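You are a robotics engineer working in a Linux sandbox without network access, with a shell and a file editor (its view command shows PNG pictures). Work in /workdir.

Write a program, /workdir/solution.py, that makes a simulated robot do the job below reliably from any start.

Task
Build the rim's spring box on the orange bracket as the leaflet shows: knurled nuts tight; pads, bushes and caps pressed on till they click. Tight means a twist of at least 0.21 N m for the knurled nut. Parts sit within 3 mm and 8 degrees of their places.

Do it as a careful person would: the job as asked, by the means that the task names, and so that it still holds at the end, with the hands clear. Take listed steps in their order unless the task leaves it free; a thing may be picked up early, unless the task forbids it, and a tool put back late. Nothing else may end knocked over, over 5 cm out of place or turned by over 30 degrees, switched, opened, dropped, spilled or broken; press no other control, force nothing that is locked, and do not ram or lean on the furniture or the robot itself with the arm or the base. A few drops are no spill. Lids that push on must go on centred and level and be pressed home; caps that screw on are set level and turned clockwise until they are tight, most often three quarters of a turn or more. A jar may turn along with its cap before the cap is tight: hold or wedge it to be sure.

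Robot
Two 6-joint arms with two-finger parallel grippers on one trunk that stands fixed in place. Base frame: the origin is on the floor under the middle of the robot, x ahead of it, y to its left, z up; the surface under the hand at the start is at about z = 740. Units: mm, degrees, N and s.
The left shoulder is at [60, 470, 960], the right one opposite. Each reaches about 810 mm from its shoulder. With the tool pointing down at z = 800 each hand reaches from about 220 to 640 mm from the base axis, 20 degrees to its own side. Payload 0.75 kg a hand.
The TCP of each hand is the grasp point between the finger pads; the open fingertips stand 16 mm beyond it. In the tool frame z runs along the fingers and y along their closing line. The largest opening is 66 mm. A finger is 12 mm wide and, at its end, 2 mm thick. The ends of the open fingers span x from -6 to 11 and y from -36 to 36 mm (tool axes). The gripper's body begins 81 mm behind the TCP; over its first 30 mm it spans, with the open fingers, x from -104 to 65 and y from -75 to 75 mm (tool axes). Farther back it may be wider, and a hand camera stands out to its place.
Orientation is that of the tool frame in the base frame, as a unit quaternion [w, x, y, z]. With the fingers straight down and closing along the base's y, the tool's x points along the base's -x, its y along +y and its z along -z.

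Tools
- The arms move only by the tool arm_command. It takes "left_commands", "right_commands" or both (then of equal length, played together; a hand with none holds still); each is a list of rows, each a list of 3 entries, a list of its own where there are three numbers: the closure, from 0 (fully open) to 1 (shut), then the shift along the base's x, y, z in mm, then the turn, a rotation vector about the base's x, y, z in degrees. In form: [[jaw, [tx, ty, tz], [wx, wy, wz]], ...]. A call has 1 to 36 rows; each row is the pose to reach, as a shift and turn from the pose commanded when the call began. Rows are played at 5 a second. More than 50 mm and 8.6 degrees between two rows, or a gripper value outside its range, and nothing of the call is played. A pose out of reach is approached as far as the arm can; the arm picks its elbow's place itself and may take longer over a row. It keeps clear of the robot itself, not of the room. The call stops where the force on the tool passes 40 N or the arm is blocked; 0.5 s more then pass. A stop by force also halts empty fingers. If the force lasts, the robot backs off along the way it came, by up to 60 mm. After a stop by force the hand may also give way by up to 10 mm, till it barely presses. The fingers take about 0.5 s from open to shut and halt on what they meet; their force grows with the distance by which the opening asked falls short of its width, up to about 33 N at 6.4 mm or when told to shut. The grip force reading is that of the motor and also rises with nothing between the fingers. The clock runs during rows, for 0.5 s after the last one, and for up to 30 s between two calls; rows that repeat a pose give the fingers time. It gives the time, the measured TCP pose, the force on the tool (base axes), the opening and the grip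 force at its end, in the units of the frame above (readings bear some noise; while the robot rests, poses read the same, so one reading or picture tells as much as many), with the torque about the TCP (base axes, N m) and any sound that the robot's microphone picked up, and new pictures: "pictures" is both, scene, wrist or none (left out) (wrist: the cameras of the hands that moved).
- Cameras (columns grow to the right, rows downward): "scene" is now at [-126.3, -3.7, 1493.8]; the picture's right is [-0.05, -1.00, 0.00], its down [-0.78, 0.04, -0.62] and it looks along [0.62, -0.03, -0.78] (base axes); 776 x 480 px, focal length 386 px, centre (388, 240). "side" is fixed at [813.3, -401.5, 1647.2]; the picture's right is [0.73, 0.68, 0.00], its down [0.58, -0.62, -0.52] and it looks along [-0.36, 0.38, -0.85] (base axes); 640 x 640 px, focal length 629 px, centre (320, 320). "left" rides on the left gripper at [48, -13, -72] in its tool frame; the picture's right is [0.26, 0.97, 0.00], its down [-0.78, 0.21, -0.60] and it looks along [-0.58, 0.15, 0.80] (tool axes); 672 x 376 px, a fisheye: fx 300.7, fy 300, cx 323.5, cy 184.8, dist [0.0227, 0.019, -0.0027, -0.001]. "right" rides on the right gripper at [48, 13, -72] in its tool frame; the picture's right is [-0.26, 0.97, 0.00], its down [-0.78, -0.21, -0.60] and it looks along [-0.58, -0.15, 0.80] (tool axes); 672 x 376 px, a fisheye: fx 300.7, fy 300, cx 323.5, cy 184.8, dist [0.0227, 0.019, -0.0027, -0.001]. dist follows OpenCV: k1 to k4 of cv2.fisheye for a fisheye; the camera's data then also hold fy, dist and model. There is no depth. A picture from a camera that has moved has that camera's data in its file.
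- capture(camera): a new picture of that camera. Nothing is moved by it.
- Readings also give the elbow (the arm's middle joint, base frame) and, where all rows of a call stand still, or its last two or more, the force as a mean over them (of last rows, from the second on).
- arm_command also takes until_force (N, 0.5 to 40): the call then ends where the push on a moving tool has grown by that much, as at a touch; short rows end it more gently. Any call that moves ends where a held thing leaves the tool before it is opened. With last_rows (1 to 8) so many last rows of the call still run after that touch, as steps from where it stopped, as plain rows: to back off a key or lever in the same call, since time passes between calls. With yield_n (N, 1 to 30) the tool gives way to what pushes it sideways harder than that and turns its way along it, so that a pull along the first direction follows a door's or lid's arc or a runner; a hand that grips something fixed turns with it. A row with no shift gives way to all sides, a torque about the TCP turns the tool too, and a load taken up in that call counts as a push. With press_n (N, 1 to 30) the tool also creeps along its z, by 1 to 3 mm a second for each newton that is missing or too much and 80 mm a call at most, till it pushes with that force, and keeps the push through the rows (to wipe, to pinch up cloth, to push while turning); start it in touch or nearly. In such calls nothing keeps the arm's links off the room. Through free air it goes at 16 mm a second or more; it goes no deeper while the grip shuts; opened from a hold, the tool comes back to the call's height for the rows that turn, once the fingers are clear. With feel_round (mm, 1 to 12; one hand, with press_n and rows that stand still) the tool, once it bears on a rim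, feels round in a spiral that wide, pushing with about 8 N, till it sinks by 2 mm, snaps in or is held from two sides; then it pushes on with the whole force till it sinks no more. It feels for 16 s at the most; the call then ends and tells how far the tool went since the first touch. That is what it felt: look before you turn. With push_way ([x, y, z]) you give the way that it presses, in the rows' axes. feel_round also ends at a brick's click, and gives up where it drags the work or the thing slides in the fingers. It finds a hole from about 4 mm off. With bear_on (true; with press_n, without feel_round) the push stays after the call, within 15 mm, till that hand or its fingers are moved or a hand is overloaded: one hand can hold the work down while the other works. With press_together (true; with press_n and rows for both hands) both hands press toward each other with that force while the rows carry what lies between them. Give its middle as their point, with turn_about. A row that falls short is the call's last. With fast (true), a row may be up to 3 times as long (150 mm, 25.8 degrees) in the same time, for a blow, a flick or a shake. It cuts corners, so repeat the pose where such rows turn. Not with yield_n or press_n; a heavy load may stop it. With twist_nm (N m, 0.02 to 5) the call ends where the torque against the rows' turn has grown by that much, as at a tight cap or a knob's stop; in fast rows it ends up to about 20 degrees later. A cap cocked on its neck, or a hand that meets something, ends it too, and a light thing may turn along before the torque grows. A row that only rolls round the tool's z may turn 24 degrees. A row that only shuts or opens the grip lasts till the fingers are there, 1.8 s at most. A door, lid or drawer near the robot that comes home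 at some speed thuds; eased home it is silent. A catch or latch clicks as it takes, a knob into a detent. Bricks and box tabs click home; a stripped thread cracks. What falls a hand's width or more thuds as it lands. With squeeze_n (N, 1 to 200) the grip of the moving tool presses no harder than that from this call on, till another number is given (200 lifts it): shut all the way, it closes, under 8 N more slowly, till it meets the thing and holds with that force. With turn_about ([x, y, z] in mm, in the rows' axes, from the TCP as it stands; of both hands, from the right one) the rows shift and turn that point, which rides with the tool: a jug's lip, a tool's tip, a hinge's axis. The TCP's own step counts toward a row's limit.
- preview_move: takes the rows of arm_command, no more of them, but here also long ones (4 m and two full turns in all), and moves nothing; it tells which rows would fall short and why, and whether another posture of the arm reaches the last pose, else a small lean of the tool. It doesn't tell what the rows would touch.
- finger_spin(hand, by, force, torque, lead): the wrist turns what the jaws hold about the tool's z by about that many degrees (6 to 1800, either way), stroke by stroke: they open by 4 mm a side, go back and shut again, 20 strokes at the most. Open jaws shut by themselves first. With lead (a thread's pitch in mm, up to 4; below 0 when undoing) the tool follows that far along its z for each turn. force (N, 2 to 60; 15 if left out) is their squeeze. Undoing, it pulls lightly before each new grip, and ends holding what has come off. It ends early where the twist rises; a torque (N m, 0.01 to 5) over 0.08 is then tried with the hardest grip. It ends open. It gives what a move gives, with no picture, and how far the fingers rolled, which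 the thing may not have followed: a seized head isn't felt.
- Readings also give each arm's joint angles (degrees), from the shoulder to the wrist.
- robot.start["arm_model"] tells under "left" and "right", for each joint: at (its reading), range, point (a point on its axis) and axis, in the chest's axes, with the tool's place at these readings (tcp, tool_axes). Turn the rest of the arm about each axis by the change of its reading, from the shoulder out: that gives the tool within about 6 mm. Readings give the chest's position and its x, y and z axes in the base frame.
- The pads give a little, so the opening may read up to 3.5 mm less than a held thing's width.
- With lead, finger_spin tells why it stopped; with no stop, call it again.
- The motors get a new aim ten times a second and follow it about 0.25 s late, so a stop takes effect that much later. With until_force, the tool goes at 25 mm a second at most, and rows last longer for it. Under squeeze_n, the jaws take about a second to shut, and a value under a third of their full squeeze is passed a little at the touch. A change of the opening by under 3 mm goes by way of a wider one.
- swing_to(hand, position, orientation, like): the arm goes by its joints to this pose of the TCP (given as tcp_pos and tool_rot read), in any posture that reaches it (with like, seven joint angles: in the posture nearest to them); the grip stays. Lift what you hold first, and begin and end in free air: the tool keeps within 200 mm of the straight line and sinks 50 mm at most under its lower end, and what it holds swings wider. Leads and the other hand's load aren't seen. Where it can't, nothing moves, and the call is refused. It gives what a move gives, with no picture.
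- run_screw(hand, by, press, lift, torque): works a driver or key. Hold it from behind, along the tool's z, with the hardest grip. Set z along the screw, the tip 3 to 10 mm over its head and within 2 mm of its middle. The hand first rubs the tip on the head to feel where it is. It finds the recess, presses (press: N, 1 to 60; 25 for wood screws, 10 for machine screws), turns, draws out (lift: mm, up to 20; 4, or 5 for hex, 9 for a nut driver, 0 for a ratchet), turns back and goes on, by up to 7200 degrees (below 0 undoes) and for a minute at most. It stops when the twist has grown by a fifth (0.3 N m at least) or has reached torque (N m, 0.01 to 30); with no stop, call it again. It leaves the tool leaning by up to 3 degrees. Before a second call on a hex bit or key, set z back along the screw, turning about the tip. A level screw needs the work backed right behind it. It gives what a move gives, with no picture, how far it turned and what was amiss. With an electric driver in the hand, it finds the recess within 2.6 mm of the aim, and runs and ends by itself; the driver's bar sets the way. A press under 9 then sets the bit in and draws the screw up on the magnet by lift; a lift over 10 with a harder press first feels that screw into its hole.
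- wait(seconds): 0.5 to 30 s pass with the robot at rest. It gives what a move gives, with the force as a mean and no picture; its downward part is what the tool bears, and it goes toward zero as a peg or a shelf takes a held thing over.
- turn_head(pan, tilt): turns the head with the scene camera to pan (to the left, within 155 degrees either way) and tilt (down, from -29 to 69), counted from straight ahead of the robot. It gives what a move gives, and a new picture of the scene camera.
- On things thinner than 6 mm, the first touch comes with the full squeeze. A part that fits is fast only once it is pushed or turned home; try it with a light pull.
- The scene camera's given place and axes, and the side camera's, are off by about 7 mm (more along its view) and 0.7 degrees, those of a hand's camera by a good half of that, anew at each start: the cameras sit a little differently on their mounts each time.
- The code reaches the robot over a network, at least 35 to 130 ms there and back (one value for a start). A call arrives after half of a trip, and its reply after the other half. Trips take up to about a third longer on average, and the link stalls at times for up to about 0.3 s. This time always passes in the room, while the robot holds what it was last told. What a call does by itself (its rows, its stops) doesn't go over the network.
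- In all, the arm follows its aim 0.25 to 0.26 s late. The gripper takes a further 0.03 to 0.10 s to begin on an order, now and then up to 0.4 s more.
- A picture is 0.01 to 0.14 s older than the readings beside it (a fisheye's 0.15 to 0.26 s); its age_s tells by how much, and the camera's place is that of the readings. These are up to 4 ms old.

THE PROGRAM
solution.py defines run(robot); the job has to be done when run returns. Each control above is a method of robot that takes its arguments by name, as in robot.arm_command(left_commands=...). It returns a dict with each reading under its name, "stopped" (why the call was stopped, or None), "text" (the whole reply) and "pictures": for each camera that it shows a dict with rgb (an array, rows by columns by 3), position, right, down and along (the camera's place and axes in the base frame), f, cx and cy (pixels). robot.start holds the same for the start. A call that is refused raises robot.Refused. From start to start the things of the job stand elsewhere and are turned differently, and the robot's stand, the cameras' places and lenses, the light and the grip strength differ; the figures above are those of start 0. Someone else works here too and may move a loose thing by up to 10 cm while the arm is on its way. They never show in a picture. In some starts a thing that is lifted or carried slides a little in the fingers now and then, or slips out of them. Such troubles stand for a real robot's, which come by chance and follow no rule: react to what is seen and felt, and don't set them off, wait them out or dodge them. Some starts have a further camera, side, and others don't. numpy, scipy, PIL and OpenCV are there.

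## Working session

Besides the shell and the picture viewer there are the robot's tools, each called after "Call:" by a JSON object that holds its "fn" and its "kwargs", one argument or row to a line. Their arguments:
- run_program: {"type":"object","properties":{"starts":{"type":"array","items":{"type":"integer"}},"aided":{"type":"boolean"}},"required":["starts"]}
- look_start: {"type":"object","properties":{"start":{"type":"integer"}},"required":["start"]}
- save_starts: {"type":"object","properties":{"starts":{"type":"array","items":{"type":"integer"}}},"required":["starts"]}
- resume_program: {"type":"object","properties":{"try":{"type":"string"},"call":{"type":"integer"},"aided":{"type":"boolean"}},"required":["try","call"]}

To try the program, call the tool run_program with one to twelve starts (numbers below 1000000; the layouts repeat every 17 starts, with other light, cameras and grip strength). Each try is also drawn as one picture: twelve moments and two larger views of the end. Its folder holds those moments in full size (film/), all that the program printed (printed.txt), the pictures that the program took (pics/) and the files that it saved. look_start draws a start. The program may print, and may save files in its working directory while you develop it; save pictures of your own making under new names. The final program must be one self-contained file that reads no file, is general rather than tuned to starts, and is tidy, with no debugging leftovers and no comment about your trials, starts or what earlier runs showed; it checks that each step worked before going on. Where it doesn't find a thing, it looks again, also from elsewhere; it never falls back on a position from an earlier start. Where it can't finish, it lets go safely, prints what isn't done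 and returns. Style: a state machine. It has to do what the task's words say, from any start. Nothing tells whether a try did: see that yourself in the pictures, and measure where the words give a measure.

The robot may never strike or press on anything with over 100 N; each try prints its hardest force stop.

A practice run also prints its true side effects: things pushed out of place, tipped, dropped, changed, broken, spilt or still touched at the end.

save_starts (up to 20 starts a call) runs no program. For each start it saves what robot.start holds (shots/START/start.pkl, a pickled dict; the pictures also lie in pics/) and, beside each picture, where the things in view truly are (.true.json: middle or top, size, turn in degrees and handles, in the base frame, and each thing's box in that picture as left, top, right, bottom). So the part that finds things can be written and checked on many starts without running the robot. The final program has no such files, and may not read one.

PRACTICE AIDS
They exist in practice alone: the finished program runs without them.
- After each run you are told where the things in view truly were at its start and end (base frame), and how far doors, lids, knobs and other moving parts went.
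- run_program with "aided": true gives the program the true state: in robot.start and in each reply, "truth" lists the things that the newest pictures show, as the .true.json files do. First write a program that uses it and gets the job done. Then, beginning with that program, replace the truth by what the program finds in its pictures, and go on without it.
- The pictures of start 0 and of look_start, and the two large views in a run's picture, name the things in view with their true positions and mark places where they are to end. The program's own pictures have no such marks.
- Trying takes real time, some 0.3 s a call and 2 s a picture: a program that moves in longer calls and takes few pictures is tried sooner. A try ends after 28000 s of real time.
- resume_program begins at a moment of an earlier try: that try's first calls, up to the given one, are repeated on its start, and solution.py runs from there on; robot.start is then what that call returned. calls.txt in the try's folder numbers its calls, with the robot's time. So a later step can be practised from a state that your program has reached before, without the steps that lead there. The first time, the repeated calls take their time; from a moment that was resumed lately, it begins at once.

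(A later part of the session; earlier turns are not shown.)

```bash
cd /workdir; cat src/e_world.py src/f_plans.py
```

```text
from d_arm import *  #dev

# ----------------------------------------------------------------------------
# Where things are
# ----------------------------------------------------------------------------

class Part:
    """A small part: the site that it lies on or is fitted to, and its pose there."""

    def __init__(self, name, site, pose):
        self.name, self.kind, self.site, self.pose = name, KINDS[name], site, pose
        self.fitted = self.strayed = False


def top_view(picture, paint, height, cell):
    """Likeness to a paint on a level grid over the table, from -0.5 to 0.5 and 0 where unseen; and the grid."""
    xs, ys = np.arange(252, 860, cell), np.arange(-540, 541, cell)
    grid = np.stack(np.meshgrid(xs, ys, [TABLE_Z + height], indexing='ij'), -1)[:, :, 0]
    pixels = picture.project(carry(inv(picture.told), grid))
    return (sample(picture.likeness(paint), pixels) - 0.5) * np.float32(picture.shows(pixels)), grid


def find_slab(picture, slab, taken):
    """Best place for a site's base plate in the head's picture, away from the plates already taken."""
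    cell, border = 4, 14
    low, high = slab.corners.min(0), slab.corners.max(0)
    view, grid = top_view(picture, slab.paint, high[2], cell)
    for other in taken:
        flat = carry(inv(other.pose), grid) * [1, 1, 0] + UP
        view[other.distance(flat) < 8] = -0.5
    span = np.arange(-42, 43) * cell
    patch = np.stack(np.meshgrid(span, span, [1.0], indexing='ij'), -1)[:, :, 0]
    best = (-np.inf, None)
    for angle in range(-60, 61, 3):
        local = patch @ rot(z=angle)
        outside = np.maximum(low - local, local - high)[..., :2].max(-1)
        inner, ring = outside < 0, (outside > 2) & (outside < border)
        score = cv2.filter2D(view, -1, np.float32(inner / inner.sum() - ring / ring.sum()),
                             borderType=cv2.BORDER_CONSTANT)
        peak = np.unravel_index(np.argmax(score), score.shape)
        if score[peak] > best[0]:
            best = (score[peak], frame((*grid[peak][:2], TABLE_Z), rot(z=angle)))
    return best


class World:
    """The sites (bracket, rocker, trays, rack) as the head sees them, and the parts on them."""

    def __init__(self, link):
        self.link = link
        self.gains = grey_gains(link.latest['pictures']['scene']['rgb'])
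        self.places = {'table': frame(TABLE_Z * UP)}
        self.parts = [Part(name, kind.tray, slot) for name, kind in KINDS.items() for slot in kind.slots]

    def solids(self, site, without=None):
        solids = list(SITE_SHAPES[site])
        for part in self.parts:
            if part.site == site and part is not without:
                solids += placed(part.kind.solids, part.pose)
        return solids

    def part(self, name):
        """The next part of some name that is to be fitted, or else the last one that was."""
        return min((part for part in self.parts if part.name == name), key=lambda part: part.fitted)

    def seen_from(self, site, other):
        return inv(self.places[site]) @ self.places[other]

    def on_table(self, site, pose, part):
        """The middle of a part that has some pose at a site, in the table's frame."""
        return carry(self.seen_from('table', site) @ pose, part.kind.height / 2 * UP)

    def scene(self, views, without=None):
        """All known solids, in a frame in which views gives each site's pose."""
        solids = [solid for site, view in views.items() for solid in placed(self.solids(site, without), view)]
        return solids + placed(ROOM, views['table'] @ inv(self.places['table']))

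    def around(self, site, without=None):
        """All known solids in one site's frame."""
        return self.scene({other: self.seen_from(site, other) for other in self.places}, without)

    def head_picture(self, pan, tilt):
        self.link.call('turn_head', pan=pan, tilt=tilt)
        return Picture(self.link.call('capture', camera='scene')['pictures']['scene'], self.gains)

    def survey(self, picture):
        """Find the sites in a picture of the head's; gives those that are missing."""
        taken, missing, platform = [], [], placed(ROOM[1:], inv(picture.told) @ frame((20, 0, 0)))
        for site in SITE_SHAPES:
            shape = self.solids(site)
            if not shape or site == 'table':
                continue
            score, place = find_slab(picture, shape[0], taken)
            if score < 0.3:
                missing.append(site)
                continue
            fit = Fit(picture, shape, inv(picture.told) @ place, (6, 6, 0, 0, 0, 4), platform, (4, 3, 2), step=4.0)
            self.places[site] = picture.told @ fit.pose
            taken += placed(shape[:1], self.places[site])
            log('survey', site, self.places[site][:2, 3], round(heading(self.places[site]), 1), round(score, 2), round(fit.share, 2))  #dev
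        keep('survey', picture, [(self.solids(s), inv(picture.told) @ p) for s, p in self.places.items() if self.solids(s)])  #dev
        return missing

    def bearing(self, hand, site):
        if site not in hand.bearings:
            hand.bearings[site] = Bearing(shifted(self.places[site], hand.offset), hand.skew)
        return hand.bearings[site]

    def expect(self, hand, site):
        """A site's pose in the frame of a hand's camera, by the readings."""
        return hand.mount @ inv(self.bearing(hand, site).local(hand.pose))

    def sight(self, hand, site, picture, doubt=3.0):
        """Fit a site to a hand's picture and learn from it; gives the site's pose in the camera's frame.

        doubt is how far (mm) the site may be from where the hand expects it.
        """
        bearing, read = self.bearing(hand, site), hand.pose
        solids = self.solids(site)
        hiders = hand.in_view()
        expected = self.expect(hand, site)
        if site == 'table':
            return expected
        for doubt in sorted({doubt, max(doubt, 8.0), max(doubt, 30.0)}):
            steps = np.linspace(-doubt, doubt, 2 * int(np.ceil(doubt / 2.5)) + 1)
            turns = (0,) if doubt < 10 else (-9, -6, -3, 0, 3, 6, 9)
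            moves = [frame((x, y, 0), rot(z=a)) for a in turns for x in steps for y in steps]
            start = expected if doubt < 5 else best_guess(picture, solids, expected, moves, hiders, step=6.0)[0]
            fit = Fit(picture, solids, expected, doubt * np.array([0.5, 0.5, 0.3, 0.1, 0.1, 0.2]), hiders,
                      reaches=(8, 5, 3, 3) if doubt < 10 else (16, 12, 8, 5, 3, 3), start=start)
            if fit.share > (0.65 if doubt < 5 else 0.5) and fit.count > min(4 * doubt, 50):
                break
        else:
            log('sight failed', site, fit.share, fit.count, keep('lost ' + site, picture, [(solids, fit.pose, hiders)], expected=expected))  #dev
            return None
        log('  sight', site, untwist(inv(expected) @ fit.pose), 'share', round(fit.share, 2), fit.count, keep(site, picture, [(solids, fit.pose, hiders)], read=read, mount=hand.mount, gap=hand.gap))  #dev
        fresh = not bearing.known
        bearing.learn(read, inv(fit.pose) @ hand.mount)
        hand.skew = bearing.skew
        hand.offset = np.where([fresh, fresh, True], (bearing.place - self.places[site])[:3, 3], hand.offset)
        hand.bearings.pop('table', None)
        return fit.pose

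    def floors(self, site):
        """Points all over the faces on which a part can come to rest at a site."""
        faces = [((200, -520), (720, 520, 0))] * (site == 'table')
        faces += [(low, high) for low, high in map(bounds_of, self.solids(site)) if (high - low)[:2].prod() > 8000]
        floors = [np.stack(np.meshgrid(np.arange(low[0], high[0], 5), np.arange(low[1], high[1], 5), high[2]), -1).reshape(-1, 3)
                  for low, high in faces]
        return [points[LABEL.distance(points) > 9] if site == 'bracket' else points for points in floors]

    def leads(self, picture, views, scene, kind):
        """Where a picture shows a patch that may be a part of some kind: (score, site, point), best first.

        views holds each site's pose in the camera's frame, and scene all the solids known to be there.
        """
        inner = 0.65 * min(kind.radius, max(kind.height / 2, 0.7 * kind.radius), 6 if kind.height > 100 else 20)
        outer = min(np.hypot(kind.radius, kind.height / 2), 2 * kind.radius) + 3
        ring = np.array([rot(z=turn)[:2, 0] for turn in range(0, 360, 30)])
        found = []
        for site, view in views.items():
            for feet in self.floors(site):
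                middle = carry(view, feet + min(kind.radius, kind.height / 2) * UP)
                shown = picture.shows(picture.project(middle), 8) & (middle[:, 2] > 0)
                feet, middle = feet[shown], middle[shown]
                if len(feet):
                    distance = np.linalg.norm(middle, axis=1)
                    spokes = ring * (picture.focal[0] / distance)[:, None, None]
                    inside, outside = (picture.project(middle)[:, None] + radius * spokes for radius in (inner, outer))
                    contrast = np.linalg.norm(sample(picture.rgb, inside) - sample(picture.rgb, outside), axis=2)
                    score = np.percentile(contrast / (contrast + 25), 30, axis=1) * sample(picture.likeness(kind.paint), inside).mean(1)
                    best = np.flatnonzero(score > 0.15)
                    free = first_hit(scene, np.zeros(3), unit(middle[best]))[0] > distance[best]
                    free &= clearance(scene, middle[best, None]) > min(kind.height / 2 - 0.5, 4)
                    found += [(score[k], site, feet[k], middle[k]) for k in best[free]]
        leads = []
        for lead in sorted(found, key=lambda lead: -lead[0]):
            if len(leads) < 4 and all(length(lead[3] - other[3]) > 25 for other in leads):
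                leads.append(lead)
        return [lead[:3] for lead in leads]


def grid(*halves, steps=(1.5, 1.5, 1.5, 3.0, 3.0, 3.0)):
    """Moves that cover so much to each side along and about x, y and z."""
    spans = [np.linspace(-half, half, 2 * int(np.ceil(half / step)) + 1) for half, step in zip(halves, steps)]
    return [twist(v) for v in np.stack(np.meshgrid(*spans), -1).reshape(-1, 6)]


def find_part(picture, solids, pivot, guess, hiders, doubt, slack):
    """Fit a part's solids to a picture; gives its pose in the camera's frame, and the fit.

    pivot is a frame on the part; doubt (how far to search) and slack go by its axes.
    """
    solids = placed(solids, inv(pivot))
    step = 1.0 if len(solids) < 5 else 2.0
    start, _ = best_guess(picture, solids, guess @ pivot, grid(*doubt), hiders, step=1.5 * step, gap=2.5)
    fit = Fit(picture, solids, guess @ pivot, slack, hiders, reaches=(6, 4, 3, 3), step=step, start=start)
    log('  part', untwist(inv(guess @ pivot) @ fit.pose), 'share', round(fit.share, 2), 'cover', round(fit.cover, 2), fit.count, keep('part', picture, [(solids, fit.pose, hiders)], guess=guess, pivot=pivot))  #dev
    return fit.pose @ inv(pivot), fit


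def identify(picture, kind, foot, scene):
    """How a part lies best near a point of a level face (a frame in the camera's); gives a score and its pose."""
    sight_line = np.linspace(0, 1, 30)[:, None] * foot[:3, 3]
    hiders = [solid for solid in scene if clearance([solid], sight_line) < 25 + kind.height / 2]
    long = kind.height > 100
    along = max(kind.height / 2 - kind.radius, 0) + 7.5
    tries = []
    for rest in kind.rests(5 if long else 15):
        lying = abs(rest[2, 2]) < 0.5
        level = frame(R=rot(z=np.degrees(np.arctan2(rest[1, 2], rest[0, 2])) * lying))
        solids = placed(kind.solids, inv(level) @ rest)
        moves = [frame((x, y, 0)) for x in np.linspace(-along, along, 15 if along > 9 else 7) for y in np.linspace(-7.5, 7.5, 7)]
        pose, score = best_guess(picture, solids, foot @ level, moves, hiders, step=2.5, gap=2.0)
        tries.append((score + (not lying), solids, pose, inv(level) @ rest))
    results = []
    for _, solids, pose, rest in sorted(tries, key=lambda one: -one[0])[:8]:
        fit = Fit(picture, solids, pose, (4, 4, 1.5, 0.3, 0.3, 8), hiders, reaches=(5, 4, 3, 3), step=1.0)
        proof = evidence(picture, solids, fit.pose, hiders) / (2 * np.pi * kind.radius + 2 * kind.height)
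        results.append((fit.share * min(fit.cover + 0.4, 1) * min(fit.count / 30, 1) + 0.3 * proof, fit.pose @ rest))
    return max(results, key=lambda result: result[0])
from e_world import *  #dev

# ----------------------------------------------------------------------------
# Planning
# ----------------------------------------------------------------------------

LIFTING_RADIUS = 520.0
BEARABLE_COST = 130.0


def footprint(slab, step=12.0):
    """Points round the edge of a base plate."""
    return np.vstack([a + np.outer(np.linspace(0, 1, 2 + int(length(b - a) / step)), b - a)
                      for a, b, _, _ in slab.edges if a[2] == b[2] > 0])


def plates(world, but):
    """The base plates of all sites but one."""
    return [solid for site, place in world.places.items() if site not in (but, 'table')
            for solid in placed(world.solids(site)[:1], place)]


def free_spot(world, spot):
    """The place (x, y, heading) nearest to a spot at which the bracket keeps off the trays."""
    others, edge = plates(world, 'bracket'), footprint(SITE_SHAPES['bracket'][0]) * [1, 1, 0.5]
    changes = np.array([(x, y, 0) for x in range(-12, 1, 3) for y in range(-9, 10, 3)], float)
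    room = clearance(others, np.array([carry(standing(*(spot + change)), edge) for change in changes]))
    return spot + changes[np.argmin((changes ** 2).sum(1) + 4 * np.maximum(12 - room, 0) ** 2)]


def slide_path(world, goal):
    """Places of the bracket from where it stands to goal (x, y, heading), keeping off the trays."""
    start = world.places['bracket']
    first = np.array([start[0, 3], start[1, 3], heading(start)])
    others = plates(world, 'bracket')
    edge = footprint(SITE_SHAPES['bracket'][0]) * [1, 1, 0.5]
    changes = np.array([(0, y, a) for y in range(-39, 40, 3) for a in range(-21, 22, 3)], float)
    effort = ((changes[:, None] - changes) ** 2).sum(2) * 0.05
    count = max(2, int(abs(goal[0] - first[0]) / 15))
    straight = [first + (np.asarray(goal) - first) * (k + 1) / count for k in range(count)]
    middle = len(changes) // 2
    cost, choices = np.where(np.arange(len(changes)) == middle, 0, np.inf), []
    for spot in straight:
        points = np.array([carry(standing(*(spot + change)), edge) for change in changes])
        total = cost + effort
        choices.append(total.argmin(1))
        cost = total.min(1) + np.maximum(25 - clearance(others, points), 0) ** 2 * 0.1
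    index, path = middle, []
    for spot, choice in zip(straight[::-1], choices[::-1]):
        path.insert(0, standing(*(spot + changes[index])))
        index = choice[index]
    return path


def tow_path(world):
    """Places of the rocker on its way round the trays to where the left arm can lift it."""
    start = world.places['rocker']
    others = plates(world, 'rocker')
    edge = footprint(KINDS['rocker'].solids[0]) * [1, 1, 0.5]
    options = []
    for angle in range(80, 181, 10):
        for count in range(12):
            path = [shifted(start, rot(z=angle)[:, 0] * 30 * k) for k in range(count + 1)]
            inward = (SHOULDERS['left'] - carry(path[-1], FIN)) * [1, 1, 0]
            rest = max(length(inward) - LIFTING_RADIUS, 0)
            path += [shifted(path[-1], unit(inward) * d) for d in np.linspace(0, rest, int(rest / 30) + 2)[1:]]
            room = clearance(others, np.array([carry(place, edge) for place in path[1:]])).min()
            options.append((30 * count + rest + 40 * max(18 - room, 0), path[1:]))
    return min(options, key=lambda option: option[0])[1]


def standing(x, y, turn):
    return frame((x, y, TABLE_Z), rot(z=turn))


def strain(side, reads):
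    """Cost of each of some poses for an arm: infinite out of its range, least upright and in the middle of it."""
    def angle(a, b):
        return np.degrees(np.arccos(np.clip((a * b).sum(-1), -1, 1)))

    along = reads[:, :3, 2]
    wrist = reads[:, :3, 3] - HAND_LENGTH * along - SHOULDERS[side]
    reach = np.linalg.norm(wrist, axis=1)
    droop = (np.arccos(np.minimum(reach / ARM_LENGTH, 1)) - np.arcsin(wrist[:, 2] / reach))[:, None]
    ahead = unit(wrist * [1, 1, 0])
    forearm = np.cos(droop) * ahead - np.sin(droop) * UP
    hinge = unit(np.cross(forearm, along))
    swivel, bend, roll = angle(hinge, np.cross(UP, ahead)), angle(forearm, along), angle(hinge, reads[:, :3, 1])
    tilt = angle(along, -UP)
    cost = (np.maximum(reach - 560, 0) / 10) ** 2 + (np.maximum(28 - bend, 0) / 4) ** 2 + roll * 0.03 + tilt * 0.25
    possible = (reach < FULL_STRETCH - 3) & (reach > 250) & (swivel < 80) & (bend > 12) & (bend < 116) & (roll < 140) & (tilt < 62)
    return np.where(possible, cost, np.inf)


def crowding(things, bounds, body, tools):
    """Cost of each of some tool poses for how near the gripper's body comes to things, which lie within bounds."""
    wanted = 9.0
    points = np.vstack([carry(tool, body) for tool in tools])
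    x, y, z = points.T.copy()
    lows, highs = bounds[:, 0] - wanted, bounds[:, 1] + wanted
    room = np.full(len(tools), wanted)
    for k in np.flatnonzero(((lows < points.max(0)) & (highs > points.min(0))).all(1)):
        near = np.flatnonzero((z < highs[k, 2]) & (x > lows[k, 0]) & (x < highs[k, 0]) & (y > lows[k, 1]) & (y < highs[k, 1]))
        if len(near):
            tool, point = np.divmod(near, len(body))
            underfoot = (bounds[k, 1, 2] < carry(tools[0], TIP)[2] + 1) & (body[point, 2] > TIP[2] - 8)
            np.minimum.at(room, tool, things[k].distance(carry(inv(things[k].pose), points[near])) + wanted * underfoot)
    return (wanted - room) * 3 + np.maximum(2 - room, 0) * 30


def best_approach(world, hand, site, part, seat, hold, rise=0.0):
    """The best turn about its own axis for a part that is to be at seat in some hold; and its cost."""
    bearing = world.bearing(hand, site)
    seats = seat @ part.kind.turns
    costs = np.maximum(strain(hand.side, bearing.read(seats @ hold)),
                       strain(hand.side, bearing.read(frame(10 * UP) @ seats @ frame(rise * UP) @ hold)))
    best = (seat, np.inf)
    if np.isinf(costs).all():
        return best
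    things = [solid for solid in world.around(site, part) if not isinstance(solid, Hole)]
    bounds = np.array([bounds_of(solid) for solid in things])
    body = np.vstack([gripper_points(hand.side, part.kind.width + more) for more in (0, 12)])
    for batch in np.array_split(np.argsort(costs), max(len(costs) // 6, 1)):
        if costs[batch[0]] >= best[1]:
            break
        total = costs[batch] + crowding(things, bounds, body, seats[batch] @ hold)
        best = min(best, (seats[batch[np.argmin(total)]], total.min()), key=lambda option: option[1])
    return best


def choose_hold(world, hand, part, holds, seat=None, rise=0.0):
    """The hold that suits both where a part lies and its seat, the part's pose turned to suit that, and the cost."""
    options = []
    for hold, penalty in holds:
        turned, cost = best_approach(world, hand, part.site, part, part.pose, hold)
        cost += penalty
        if seat is not None and part.kind.is_round and np.isfinite(cost):
            cost += best_approach(world, hand, 'bracket', part, seat, hold, rise)[1]
        options.append((hold, turned, cost))
        if len(options) > 2 and options[-3][2] < min(options[-2][2], cost, 15):
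            break
    return min(options, key=lambda option: option[2])


def berths(world, part):
    """Ways for a part to stand or lie on the table, at places well apart that leave room for the fingers."""
    points = np.array([(x, y, 8.0) for x in range(280, 531, 25) for y in range(-325, 326, 25)])
    things = [solid for solid in world.around('table', part) if solid.paint != 'table']
    room = clearance(things, points[:, None]) - part.kind.height / 2
    spots = []
    for k in np.argsort(0.03 * np.abs(points[:, 1]) - np.minimum(room, 60)):
        if room[k] > 20 and all(length(points[k, :2] - spot[:2, 3]) > 90 for spot in spots):
            spots.append(frame(points[k] * [1, 1, 0]))
    return [spot @ rest for spot in spots[:8] for rest in part.kind.rests(60) if rest[2, 2] > -0.5]


def plan_regrasp(world, hands, part, onward):
    """The first of up to three moves by which a part gets to lie handy, on the table.

    onward gives the cost of going on from a pose there. Gives the hand, its hold, where it is to lay
    the part, and the hold that it ends in: the part may tip by one step as it is set down.
    """
    holds = part.kind.tumbling_holds()
    poses = berths(world, part)

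    def costs(site, pose):
        return [[best_approach(world, hand, site, part, pose, hold)[1] for hold in holds] for hand in hands]

    take = np.array([costs('table', berth) for berth in poses])
    tipped = np.array([np.roll(take, -tip, 2) + 15 * abs(tip) for tip in (-1, 0, 1)])
    leave, rest = tipped.min(0), np.array([onward(berth) for berth in poses])
    for _ in range(2):
        rest = np.minimum(rest, 60 + (take + (leave + rest[:, None, None]).min(0)).min((1, 2)))
    total = costs(part.site, part.pose) + leave + rest[:, None, None]
    berth, hand, hold = best = np.unravel_index(np.argmin(total), total.shape)
    log('regrasp', hands[hand].side, 'hold', 15 * hold, 'tip', np.argmin(tipped[:, berth, hand, hold]) - 1, poses[berth][:3, 3], poses[berth][:3, 2], 'total', total[best], 'rest', rest[berth])  #dev
    if total[best] > 3 * BEARABLE_COST:
        raise Trouble(f'no hand can get at the {part.name}')
    last = (hold + np.argmin(tipped[:, berth, hand, hold]) - 1) % len(holds)
    return hands[hand], holds[hold], poses[berth], holds[last]
```

```bash
cd /workdir; cat src/b_vision.py; cat S L build.py dev/ed.py
```

```text
from a_geometry import *  #dev

# ----------------------------------------------------------------------------
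# Pictures
# ----------------------------------------------------------------------------

def ramp(value, low, high):
    return np.clip((value - low) / (high - low), 0, 1)


def grey_gains(rgb):
    """Channel gains that make the picture's prevailing grey neutral."""
    pixels = rgb[::3, ::3].reshape(-1, 3).astype(float)
    pixels = pixels[(pixels.mean(1) > 70) & (pixels.max(1) < 245)]
    tint = pixels / pixels.mean(1, keepdims=True)
    middle = np.median(tint, 0)
    for width in (0.15, 0.08):
        middle = np.median(tint[np.abs(tint - middle).max(1) < width], 0)
    return 1 / middle


class Picture:
    """A picture with its lens and the camera's pose as the robot tells it."""

    def __init__(self, data, gains):
        self.data = data
        self.gains = gains  #dev
        self.rgb = cv2.GaussianBlur(data['rgb'].astype(np.float32), (0, 0), 0.7) * np.float32(gains)
        self.rgb *= np.clip(120 / max(np.percentile(self.rgb[::4, ::4].mean(2), 75), 1), 0.65, 1.4)
        self.height, self.width = self.rgb.shape[:2]
        axes = Rotation.from_matrix(np.c_[data['right'], data['down'], data['along']])
        self.told = frame(data['position'], axes.as_matrix())
        self.fisheye = data.get('model') == 'fisheye'
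        self.focal = np.array([data['f'], data.get('fy', data['f'])])
        self.centre = np.array([data['cx'], data['cy']]) - 0.5
        self.maps = {}

    def project(self, points):
        """Pixels of points in the camera's frame."""
        points = np.asarray(points, float)
        if not self.fisheye:
            return points[..., :2] / np.maximum(points[..., 2:], 1e-3) * self.focal + self.centre
        aside = np.maximum(np.linalg.norm(points[..., :2], axis=-1, keepdims=True), 1e-9)
        angle = np.minimum(np.arctan2(aside, points[..., 2:]), 1.5)
        bent = angle * np.polyval(np.r_[self.data['dist'][::-1], 1], angle ** 2)
        return points[..., :2] * (bent / aside) * self.focal + self.centre

    def shows(self, pixels, margin=3):
        inside = ((pixels > margin) & (pixels < np.array([self.width, self.height]) - 1 - margin)).all(-1)
        if self.fisheye:
            inside &= np.linalg.norm(pixels - self.centre, axis=-1) < 1.08 * self.focal[0]
        return inside

    def likeness(self, paint):
        """How much each pixel looks like a paint, from 0 to 1."""
        if paint not in self.maps:
            r, g, b = np.moveaxis(self.rgb, -1, 0)
            total = r + g + b + 20
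            self.maps[paint] = np.float32(PAINTS[paint]((r - g) / total, (g - b) / total, total / 3))
        return self.maps[paint]


# Each paint as a function of warmth (red over green), yellowness (green over blue) and brightness.
PAINTS = {
    'orange': lambda w, y, v: ramp(w, 0.13, 0.25) * ramp(y, 0.0, 0.05),
    'red': lambda w, y, v: ramp(w, 0.18, 0.32) * ramp(y, 0.09, 0.04),
    'blue': lambda w, y, v: ramp(y, -0.05, -0.13),
    'wood': lambda w, y, v: ramp(y, 0.04, 0.10) * ramp(w, 0.22, 0.16) * ramp(w, 0.0, 0.04),
    'brass': lambda w, y, v: ramp(y - w, 0.07, 0.14),
    'olive': lambda w, y, v: ramp(y, 0.05, 0.11) * ramp(w, 0.24, 0.15),
    'steel': lambda w, y, v: ramp(w + y, 0.14, 0.03) * ramp(v, 40, 70) * ramp(y, -0.14, -0.07),
    'white': lambda w, y, v: ramp(np.abs(w) + np.abs(y), 0.14, 0.05) * (0.7 * ramp(v, 35, 65) + 0.3 * ramp(v, 90, 170)),
    'black': lambda w, y, v: ramp(v, 90, 60) * ramp(np.abs(w) + np.abs(y), 0.22, 0.12),
    'finger': lambda w, y, v: ramp(v, 100, 55),
}
# These take on the colours round them, so their edges count whatever the colour.
SHINY = ('steel', 'brass', 'white')


def sample(image, pixels):
    pixels = np.float32(pixels)
    values = cv2.remap(image, pixels[..., 0], pixels[..., 1], cv2.INTER_LINEAR, borderMode=cv2.BORDER_REPLICATE)
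    return values.reshape(pixels.shape[:-1] + image.shape[2:])


# ----------------------------------------------------------------------------
# Fitting a model's edges to a picture
# ----------------------------------------------------------------------------

class Edges:
    """The edge points of a model that a camera should see, with what hides them taken out."""

    def __init__(self, picture, solids, pose, hiders=(), step=2.0):
        eye = inv(pose)[:3, 3]
        rows, paints, holes = [], [], []
        for solid in solids:
            part = solid.outline(carry(inv(solid.pose), eye), step)
            R = solid.pose[:3, :3]
            rows.append(np.c_[carry(solid.pose, part[:, :3]), part[:, 3:6] @ R.T, part[:, 6:9] @ R.T, part[:, 9]])
            paints += [solid.paint] * len(part)
            holes += [isinstance(solid, Hole) and solid.paint in SHINY] * len(part)
        rows, paints = np.vstack(rows), np.array(paints)
        everything = list(solids) + placed(hiders, inv(pose))
        sight = rows[:, :3] - eye
        distance = np.linalg.norm(sight, axis=1)
        across = unit(np.cross(rows[:, 3:6], sight))
        across *= np.sign((across * rows[:, 6:9]).sum(1) + 1e-9)[:, None]
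        shown = first_hit(everything, eye, unit(sight))[0] > distance - 1.4
        shown &= picture.shows(picture.project(carry(pose, rows[:, :3])))
        depth, index = first_hit(everything, eye, unit(unit(sight) + 0.008 * across))
        behind = np.where(np.isfinite(depth), np.array([s.paint for s in everything])[index], '')
        shown &= (behind != 'finger') | ~np.isin(paints, ('black', 'finger'))
        self.points, self.tangents, self.across = rows[shown, :3], rows[shown, 3:6], across[shown]
        self.paints, self.holes = paints[shown], np.array(holes)[shown]
        self.bold = (behind != paints)[shown] & (rows[shown, 9] > 0)

    def in_picture(self, picture, pose):
        """Pixel of each point, and the outward normal there."""
        pixels = picture.project(carry(pose, self.points))
        along = unit(picture.project(carry(pose, self.points + 0.1 * self.tangents)) - pixels)
        normals = np.c_[-along[:, 1], along[:, 0]]
        outward = picture.project(carry(pose, self.points + 0.1 * self.across)) - pixels
        return pixels, normals * np.sign((normals * outward).sum(1) + 1e-12)[:, None]

    def paint_along(self, picture, pixels):
        values = np.zeros(pixels.shape[:-1], np.float32)
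        for paint in set(self.paints):
            mine = self.paints == paint
            values[mine] = sample(picture.likeness(paint), pixels[mine])
        return values

    def match(self, picture, pose, reach):
        """Look across each point for the picture's edge: its pixel, the normal and a weight."""
        pixels, normals = self.in_picture(picture, pose)
        offsets = np.arange(-reach - 2, reach + 3)
        line = pixels[:, None] + offsets[:, None] * normals[:, None]
        aside = np.c_[normals[:, 1], -normals[:, 0]][:, None]
        colour = sum(sample(picture.rgb, line + k * aside) for k in (-1, 0, 1)) / 3
        paint = self.paint_along(picture, line)
        slope = np.linalg.norm(colour[:, 2:] - colour[:, :-2], axis=2)
        before, here, after = slope[:, :-2], slope[:, 1:-1], slope[:, 2:]
        inner, outer = paint[:, :-4], paint[:, 4:]
        vague = np.isin(self.paints, SHINY)[:, None] * (0.15 if reach <= 6 else 0.05)
        fitting = np.where(self.bold[:, None], np.maximum(inner - outer, 0) + 0.12 * inner + vague,
                           (0.4 * np.minimum(inner, outer) + vague) * (reach <= 4 + 2 * self.holes)[:, None])
        score = fitting * here / (here + 25) * ((here >= before) & (here > after) & (here > 5))
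        score *= picture.shows(line[:, 2:-2], 1)
        best = np.argmax(score * np.exp(-0.5 * (offsets[2:-2] / reach) ** 2), 1)
        pick = np.arange(len(best)), best
        bend = np.minimum(before[pick] - 2 * here[pick] + after[pick], -1e-3)
        found = offsets[2:-2][best] + np.clip(0.5 * (before[pick] - after[pick]) / bend, -0.5, 0.5)
        return pixels + found[:, None] * normals, normals, score[pick] * (1 + 3 * self.holes)


class Fit:
    """Pose of a model in the camera's frame, refined from a guess on the picture's edges.

    slack is the guess's uncertainty along and about the model's own axes. share tells how
    much of the outline was found again, and cover how much of it has the right paint inside.
    """

    def __init__(self, picture, solids, guess, slack, hiders=(), reaches=(12, 7, 4, 3), step=2.0, start=None):
        self.pose, self.share, self.cover, self.count = guess if start is None else start, 0.0, 0.0, 0
        slack = np.maximum(np.asarray(slack, float), 1e-3)
        state = untwist(inv(guess) @ self.pose)
        for reach in reaches:
            edges = Edges(picture, solids, self.pose, hiders, step)
            if edges.bold.sum() < 8:
                return
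            targets, normals, weights = edges.match(picture, self.pose, reach)

            def misses(v):
                return ((picture.project(carry(guess @ twist(v), edges.points)) - targets) * normals).sum(1)

            for width in (reach, reach / 2, reach / 3, reach / 4):
                miss = misses(state)
                slopes = np.transpose([(misses(state + 0.01 * e) - miss) / 0.01 for e in np.eye(6)])
                trust = 0.5 * weights / (1 + (miss / max(width, 0.7)) ** 2) ** 2
                normal = slopes.T @ (trust[:, None] * slopes) + np.diag(slack ** -2)
                state -= np.linalg.solve(normal, slopes.T @ (trust * miss) + state / slack ** 2)
            self.pose = guess @ twist(state)
        agreed = (np.abs(misses(state)) < 1.5) & (weights > 0.04)
        self.count = int((agreed & edges.bold).sum())
        self.share = self.count / edges.bold.sum()
        pixels, normals = edges.in_picture(picture, self.pose)
        self.cover = float(edges.paint_along(picture, pixels - 3.5 * normals)[edges.bold].mean())


def best_guess(picture, solids, guess, moves, hiders=(), step=4.0, gap=3.0):
    """Of some moves of a model (in its own frame), the one whose outline best parts paint from ground."""
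    edges = Edges(picture, solids, guess, hiders, step)
    if edges.bold.sum() < 8:
        return guess, 0.0
    _, normals = edges.in_picture(picture, guess)
    poses = guess @ np.asarray(moves)
    points = np.einsum('mij,nj->nmi', poses[:, :3, :3], edges.points) + poses[:, :3, 3]
    pixels = picture.project(points)
    contrast = sum(edges.paint_along(picture, pixels - k * gap * normals[:, None])
                   - edges.paint_along(picture, pixels + k * gap * normals[:, None]) for k in (1, 2)) / 2
    step = np.linalg.norm(sample(picture.rgb, pixels - gap * normals[:, None])
                          - sample(picture.rgb, pixels + gap * normals[:, None]), axis=-1)
    contrast += 0.6 * np.isin(edges.paints, SHINY)[:, None] * step / (step + 25)
    scores = (contrast * picture.shows(pixels))[edges.bold].mean(0)
    return poses[np.argmax(scores)], float(scores.max())


def evidence(picture, solids, pose, hiders):
    """By how many mm a model's edges that show in the picture, inner ones too, exceed those that do not."""
    edges = Edges(picture, solids, pose, hiders, 1.0)
    if not len(edges.points):
        return 0.0
    pixels, normals = edges.in_picture(picture, pose)
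    colour = sample(picture.rgb, pixels[:, None] + np.arange(-2, 3)[:, None] * normals[:, None])
    slope = np.linalg.norm(colour[:, 2:] - colour[:, :-2], axis=2).max(1)
    return float(((slope - 12) / (slope + 12)).sum())
#!/bin/bash
# S run : one-line summary of each start
for d in $(ls -d /workdir/runs/$1*|sort -V); do echo "$(basename $d) steps=$(grep -E 'CKPT [0-9]+ ' $d/log.txt|tail -1|awk '{print $(NF-2)}') $(grep -E 'TROUBLE|Error|DOUBTS' $d/log.txt | sed 's/^\[ *\([0-9]*\)[.0-9]* #\([0-9]*\)\]/#\2/; s/TROUBLE //; s/; the commanded.*//; s/stopped: stopped in row//' | cut -c1-${W:-95} | head -${N:-6} | tr '\n' '|')"; done
#!/bin/bash
# L run [from-pattern] [grep -v pattern]
f=$(ls -d /workdir/runs/$1*|head -1)/log.txt
sed -n "/${2:-.}/,\$p" $f | sed 's/ spread \[[^]]*\]//; s/  */ /g; s/\[ /[/g; s/ \]/]/g; s/^\[[0-9.]* #\([0-9]*\)\]/\1/' | grep -Ev "${3:-NOTHING}|^ *File|^ *~|^ *\^" | cut -c1-${W:-150}
"""Concatenate src/*.py without the #dev lines -> final.py"""
import glob,re,sys
out=[]
for f in sorted(glob.glob('/workdir/src/[a-z]_*.py')):
    out.append(''.join(l for l in open(f) if not l.rstrip().endswith('#dev')).strip('\n'))
text=open('/workdir/src/head.txt').read()+'\n\n\n'.join(out)+'\n'
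text=re.sub(r'\n{4,}','\n\n\n',text)
open(sys.argv[1] if len(sys.argv)>1 else '/workdir/final.py','w').write(text); print(text.count('\n'),'lines')
def sub(f,a,b,n=1):
    p='/workdir/src/'+f; t=open(p).read()
    assert t.count(a)>=1,(f,a)
    assert n==0 or t.count(a)==n,(f,a,t.count(a))
    open(p,'w').write(t.replace(a,b))
def block(f,start,end,new):
    p='/workdir/src/'+f; t=open(p).read()
    i=t.index(start); j=t.index(end,i+1) if end else len(t)
    open(p,'w').write(t[:i]+new+t[j:])
```

```bash
cd /workdir; grep -h TORQUE runs/045*/log.txt | cut -c1-260 | head -30; echo; for s in 7 12; do grep -n -B9 -A3 '"\?pop' runs/045_start$s/log.txt | cut -c1-200 | sed 's/  */ /g' | head -40; done
```

```text
[1397.6 #782] TORQUE [0.0, 0.27, 0.27, 0.26, 0.28, 0.34, 0.31, 0.31, 0.29, 0.24, 0.26, 0.27, 0.23, 0.15, 0.13, 0.16, 0.29, 0.17, 0.46] TRUE [322.0,1.0,829.0]
[1634.6 #904] TORQUE [0.0, 0.3, 0.27, 0.31, 0.3, 0.29, 0.26, 0.22, 0.2, 0.17, 0.04, 0.16, 0.26, 0.35, 0.32, 0.38] TRUE [315.0,-11.0,829.0]
[1288.2 #717] TORQUE [0.0, 0.2, 0.23, 0.21, 0.25, 0.25, 0.21, 0.17, 0.18, 0.18, 0.29, 0.33, 0.35] TRUE [326.0,8.0,829.0]
[1524.0 #840] TORQUE [0.0, 0.24, 0.3, 0.33, 0.31, 0.34, 0.37] TRUE [320.0,-3.0,829.0]
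[1483.1 #835] TORQUE [0.0, 0.15, 0.34, 0.35, 0.4] TRUE [329.0,14.0,829.0]
[1720.5 #959] TORQUE [0.0, 0.24, 0.24, 0.29, 0.3, 0.29, 0.31, 0.37] TRUE [324.0,7.0,829.0]
[1413.2 #748] TORQUE [0.0, 0.24, 0.29, 0.27, 0.26, 0.26, 0.16, 0.11, 0.02, 0.09, 0.21, 0.26, 0.32, 0.41] TRUE [339.0,-5.0,829.0]
[1707.1 #900] TORQUE [0.0, 0.24, 0.23, 0.26, 0.32, 0.33, 0.28, 0.28, 0.27, 0.26, 0.28, 0.21, 0.21, 0.16, 0.1, -0.01, 0.2, 0.28, 0.35, 0.38] TRUE [331.0,-2.0,829.0]
[1529.2 #836] TORQUE [0.0, 0.16, 0.24, 0.3, 0.34, 0.27, 0.28, 0.22, 0.17, 0.18, 0.12, 0.07, 0.14, -0.01, 0.31, 0.09, 0.08, 0.1, 0.26, 0.34, 0.05, 0.12, 0.13, 0.25, 0.36] TRUE [341.0,13.0,829.0]
[1783.0 #970] TORQUE [0.0, 0.18, 0.25, 0.26, 0.29, 0.25, 0.2, 0.21, 0.16, 0.06, 0.08, 0.17, 0.18, 0.02, -0.01, 0.03, 0.12, -0.01, -0.0, 0.05, -0.02, -0.0, 0.06] TRUE [335.0,5.0,829.0]
[1840.5 #1006] TORQUE [0.0, 0.01, 0.02, -0.01, 0.04, 0.02, 0.03, -0.02, 0.05, 0.05, 0.04, 0.02, 0.01, 0.02, -0.01, -0.01, 0.03, 0.02, 0.03, 0.03] TRUE [337.0,-3.0,829.0]
[1900.8 #1045] TORQUE [0.0, 0.02, 0.03, 0.03, 0.02, 0.05, -0.0, -0.0, 0.04, -0.0, 0.05, 0.04, 0.03, 0.04, -0.01, 0.0, 0.02, 0.01, 0.01, 0.04] TRUE [340.0,-6.0,829.0]
[1962.2 #1085] TORQUE [0.0, 0.24, 0.17, 0.2, 0.06, 0.02, 0.08, -0.02, 0.03, -0.0, -0.03, 0.01, 0.09, 0.0, -0.01, 0.04, -0.01, 0.01, -0.01, -0.02, 0.05] TRUE [348.0,-4.0,829.0]
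[2036.5 #1135] TORQUE [0.0, 0.25, 0.27, 0.24, 0.27, 0.24, 0.19, 0.12, 0.07, 0.09, 0.17, 0.04, -0.05, 0.07, -0.02, 0.06, 0.01, 0.04, 0.06, 0.04, 0.04, -0.01, 0.02, 0.02] TRUE [359.0,6.0,829.0]
[2105.5 #1181] TORQUE [0.0, 0.27, 0.31, 0.28, 0.19, 0.23, 0.22, 0.15, 0.04, 0.01, 0.11, 0.19, 0.21, 0.2, 0.2, -0.02, 0.11, 0.15, 0.19, -0.02, 0.02, 0.03, 0.02, 0.05, 0.03] TRUE [362.0,3.0,829.0]
[2170.5 #1224] TORQUE [0.0, 0.23, 0.26, 0.27, 0.24, 0.2, 0.16, 0.09, 0.04, 0.15, 0.21, 0.19, 0.2, 0.02, 0.09, 0.1, 0.2, -0.01, -0.01, 0.04, -0.01, 0.02, 0.01, 0.01] TRUE [364.0,-3.0,829.0]
[2236.3 #1268] TORQUE [0.0, 0.23, 0.26, 0.23, 0.21, 0.16, 0.04, 0.09, 0.11, 0.05, -0.01, 0.01, 0.03, -0.01, 0.03, 0.01, -0.02, -0.0, 0.02, 0.05, 0.03, -0.01] TRUE [366.0,-2.0,829.0]
[2314.6 #1320] TORQUE [0.0, 0.25, 0.27, 0.27, 0.17, 0.17, 0.07, 0.1, 0.15, 0.15, 0.03, 0.02, 0.05, 0.01, 0.03, 0.05, -0.0, -0.0, 0.02, -0.01, 0.03, -0.02] TRUE [378.0,8.0,829.0]
[2377.7 #1362] TORQUE [0.0, 0.25, 0.29, 0.25, 0.2, 0.23, 0.18, 0.05, 0.1, 0.14, 0.16, -0.02, 0.04, 0.03, 0.02, -0.0, 0.01, 0.03, 0.06, 0.01, 0.01, -0.03, 0.0] TRUE [386.0,12.0,829.0]
[2439.2 #1403] TORQUE [0.0, 0.27, 0.25, 0.22, 0.22, 0.26, 0.19, 0.06, 0.06, 0.15, -0.04, 0.02, 0.01, 0.0, 0.0, 0.02, -0.02, 0.01, 0.03, -0.0, -0.06, -0.02, 0.01] TRUE [395.0,16.0,829.0]
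[2495.7 #1441] TORQUE [0.0, 0.27, 0.27, 0.22, 0.19, -0.02, 0.06, 0.16, 0.01, 0.02, 0.01, -0.02, -0.0, -0.01, 0.06, 0.02, 0.0, 0.05, 0.04, 0.04, 0.0, 0.01] TRUE [407.0,27.0,829.0]
[2914.7 #1615] TORQUE [0.0, 0.29, 0.31, 0.2, 0.21, 0.2, 0.14, 0.04, 0.02, 0.18, 0.23, 0.27, 0.23, 0.23, 0.18, 0.06, 0.06, 0.17, -0.01, -0.01, 0.01, -0.01, 0.05, -0.0, -0.02] TRUE [359.0,38.0,829.0]
[2979.9 #1659] TORQUE [0.0, 0.31, 0.19, 0.22, 0.16, 0.09, 0.07, -0.01, 0.1, 0.19, 0.27, 0.24, 0.2, 0.21, 0.2, 0.02, 0.12, 0.18, 0.04, 0.04, 0.01, 0.07, 0.05, -0.0] TRUE [361.0,34.0,829.0]
[3049.7 #1706] TORQUE [0.0, 0.33, 0.33, 0.25, 0.24, 0.21, 0.17, 0.15, 0.11, -0.02, 0.13, 0.3, 0.31, 0.29, 0.24, 0.23, 0.23, 0.13, 0.09, 0.11, 0.16, 0.19, 0.2, 0.22, 0.26, 0.01, 0.1] TRUE [361.0,31.0,829.0]
[3119.7 #1753] TORQUE [0.0, 0.3, 0.29, 0.23, 0.25, 0.18, 0.01, 0.06, 0.14, 0.21, 0.2, -0.07, 0.02, 0.03, 0.02, -0.0, -0.01, 0.0, 0.02, 0.01, 0.01, 0.01, -0.02] TRUE [363.0,31.0,829.0]
[3202.7 #1808] TORQUE [0.0, 0.35, 0.28, 0.23, 0.21, 0.18, 0.18, 0.07, 0.02, 0.04, 0.15, 0.26, 0.24, 0.25, 0.26, 0.23, 0.16, 0.14, 0.17, 0.28, -0.0, 0.02, 0.04, 0.04, -0.02, 0.02] TRUE [367.0,28.0,829.0]
[3272.1 #1854] TORQUE [0.0, 0.23, 0.29, 0.24, 0.19, 0.16, 0.15, 0.08, 0.03, 0.17, 0.25, 0.32, 0.29, 0.31, 0.21, 0.21, 0.22, 0.1, 0.16, 0.01, 0.15, 0.28, 0.31, 0.34, 0.31, 0.24, 0.22, 0.25] TRUE [367.0,27.0,829.0]
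[3343.5 #1901] TORQUE [0.0, 0.29, 0.28, 0.22, 0.25, 0.2, 0.16, 0.08, 0.1, 0.15, 0.18, 0.0, 0.02, 0.02, -0.01, 0.01, -0.0, -0.04, -0.03, 0.04, -0.01, -0.03, 0.03] TRUE [368.0,27.0,829.0]
[3414.6 #1946] TORQUE [0.0, 0.29, 0.34, 0.27, 0.26, 0.23, 0.19, 0.03, 0.07, 0.15, 0.17, 0.02, -0.01, 0.01, -0.0, 0.03, 0.03, 0.05, 0.05, 0.01, 0.04, 0.02, 0.01] TRUE [373.0,26.0,829.0]
[3501.6 #2003] TORQUE [0.0, 0.29, 0.27, 0.23, 0.17, 0.19, 0.15, 0.08, 0.05, 0.18, 0.22, 0.27, 0.21, 0.22, 0.1, 0.04, 0.13, 0.13, 0.01, 0.0, 0.03, 0.02, 0.02, 0.02] TRUE [378.0,25.0,829.0]

1920-[1661.6 #926] play 4 cmd [60.3 43.8 58.1 -1.6 73.3 6.4] q [60.1 44.3 60.3 -1.1 71.6 3.3] sag [ 0.1 -0.5 -2.8 -0.4 1.9 3.2] 551 [3.9, 7.0, 3.7]
1921-[1661.6 #926] push 5 3.7 [ 1. -0.5 3.1] [-0. -0.5 -0.2] [3.9, 7.0, 3.7]
1922-[1662.9 #927] play 4 cmd [60.3 44.2 58.3 -1.5 73.3 6.4] q [60.1 44. 60.7 -1.1 71.5 3.3] sag [ 0.1 -0.5 -2.8 -0.4 1.9 3.2] 550 [-1.1, -2.0, 3.1]
1923-[1662.9 #927] push 5 3.1 [-0. -0.3 3.3] [-0. -0.5 -0.2] [-1.1, -2.0, 3.1]
1924-[1664.3 #928] play 4 cmd [60.3 44.6 58.5 -1.5 73.4 6.4] q [60.1 44. 60.7 -0.9 71.5 3.2] sag [ 0.1 -0.5 -2.8 -0.4 1.9 3.2] 550 [-2.7, -6.3, 3.2]
1925-[1664.3 #928] push 5 3.2 [-0.2 -0.2 3.2] [ 0.1 -0.5 -0.2] [-2.7, -6.3, 3.2]
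1926-[1665.7 #929] SAID heard: snap
1927-[1665.7 #929] play 4 cmd [60.3 45. 58.7 -1.5 73.4 6.4] q [60.1 44.2 60.7 -1.1 71.3 3.2] sag [ 0.1 -0.5 -2.8 -0.4 1.9 3.2] 550 [-2.3, -3.8, 7.1]
1928-[1665.7 #929] push 5 7.1 [ 0.2 -0.4 2.1] [-0. -0.5 -0.1] [-2.3, -3.8, 7.1]
1929:[1667.1 #930] SAID heard: pop
1930-[1667.1 #930] play 3 cmd [60.2 43.7 57.9 -1.4 73.2 6.4] q [60.1 44.2 60.5 -1. 71.4 3.3] sag [ 0.1 -0.5 -2.8 -0.4 1.9 3.2] 551 [3.0, 3.6, 0.5]
1931-[1668.5 #931] play 3 cmd [60.2 43.7 57.9 -1.4 73.2 6.4] q [60.1 44.2 60.4 -1. 71.5 3.3] sag [ 0.1 -0.5 -2.8 -0.4 1.9 3.2] 551 [-1.1, -0.9, -0.7]
1932-[1668.5 #931] ==== SECURE thread cap
1769-[1565.6 #863] play 4 cmd [61.4 42.5 61.2 -1.6 74.7 1.9] q [61.2 42.6 63.2 -0.8 73.4 -1.4] sag [ 0.1 -0.5 -2.8 -0.5 1.3 3.1] 545 [-0.9, -0.7, 2.3]
1770-[1565.6 #863] push 5 2.3 [ 1.6 -0.3 2.3] [ 0. -0.7 0.1] [-0.9, -0.7, 2.3]
1771-[1566.9 #864] play 4 cmd [61.4 42.9 61.5 -1.5 74.7 1.9] q [61.2 42.6 63.1 -0.9 73.5 -1.5] sag [ 0.1 -0.5 -2.8 -0.5 1.3 3.1] 545 [1.5, 2.9, 5.3]
1772-[1566.9 #864] push 5 5.3 [ 1.5 -0.4 2.3] [-0.1 -0.6 0.2] [1.5, 2.9, 5.3]
1773-[1568.3 #865] play 4 cmd [61.4 43.3 61.7 -1.5 74.7 1.9] q [61.3 42.5 63.6 -1. 73.1 -1.4] sag [ 0.1 -0.5 -2.8 -0.5 1.3 3.1] 544 [1.6, 2.7, 7.9]
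1774-[1568.3 #865] push 5 7.9 [ 1. -0.4 1.6] [-0.1 -0.7 0.2] [1.6, 2.7, 7.9]
1775-[1569.7 #866] SAID heard: snap
1776-[1569.7 #866] play 4 cmd [61.4 43.7 61.9 -1.5 74.7 1.9] q [61.3 42.5 63.6 -1. 73. -1.4] sag [ 0.1 -0.5 -2.8 -0.5 1.3 3.1] 544 [2.1, 4.0, 11.4]
1777-[1569.7 #866] push 5 11.4 [ 1.1 -0.3 1.3] [-0.1 -0.7 0.2] [2.1, 4.0, 11.4]
1778:[1570.9 #867] SAID heard: pop
1779-[1570.9 #867] play 3 cmd [61.4 42. 60.7 -1.5 74.4 1.7] q [61.3 42.6 63. -0.9 73.6 -1.4] sag [ 0.1 -0.5 -2.8 -0.5 1.3 3.1] 545 [-4.5, -7.5, -2.1]
1780-[1572.2 #868] play 3 cmd [61.4 42. 60.7 -1.5 74.4 1.7] q [61.2 42.6 62.9 -0.9 73.6 -1.5] sag [ 0.1 -0.5 -2.8 -0.5 1.3 3.1] 545 [-1.7, -2.4, -1.7]
1781-[1572.2 #868] ==== SECURE thread cap
```

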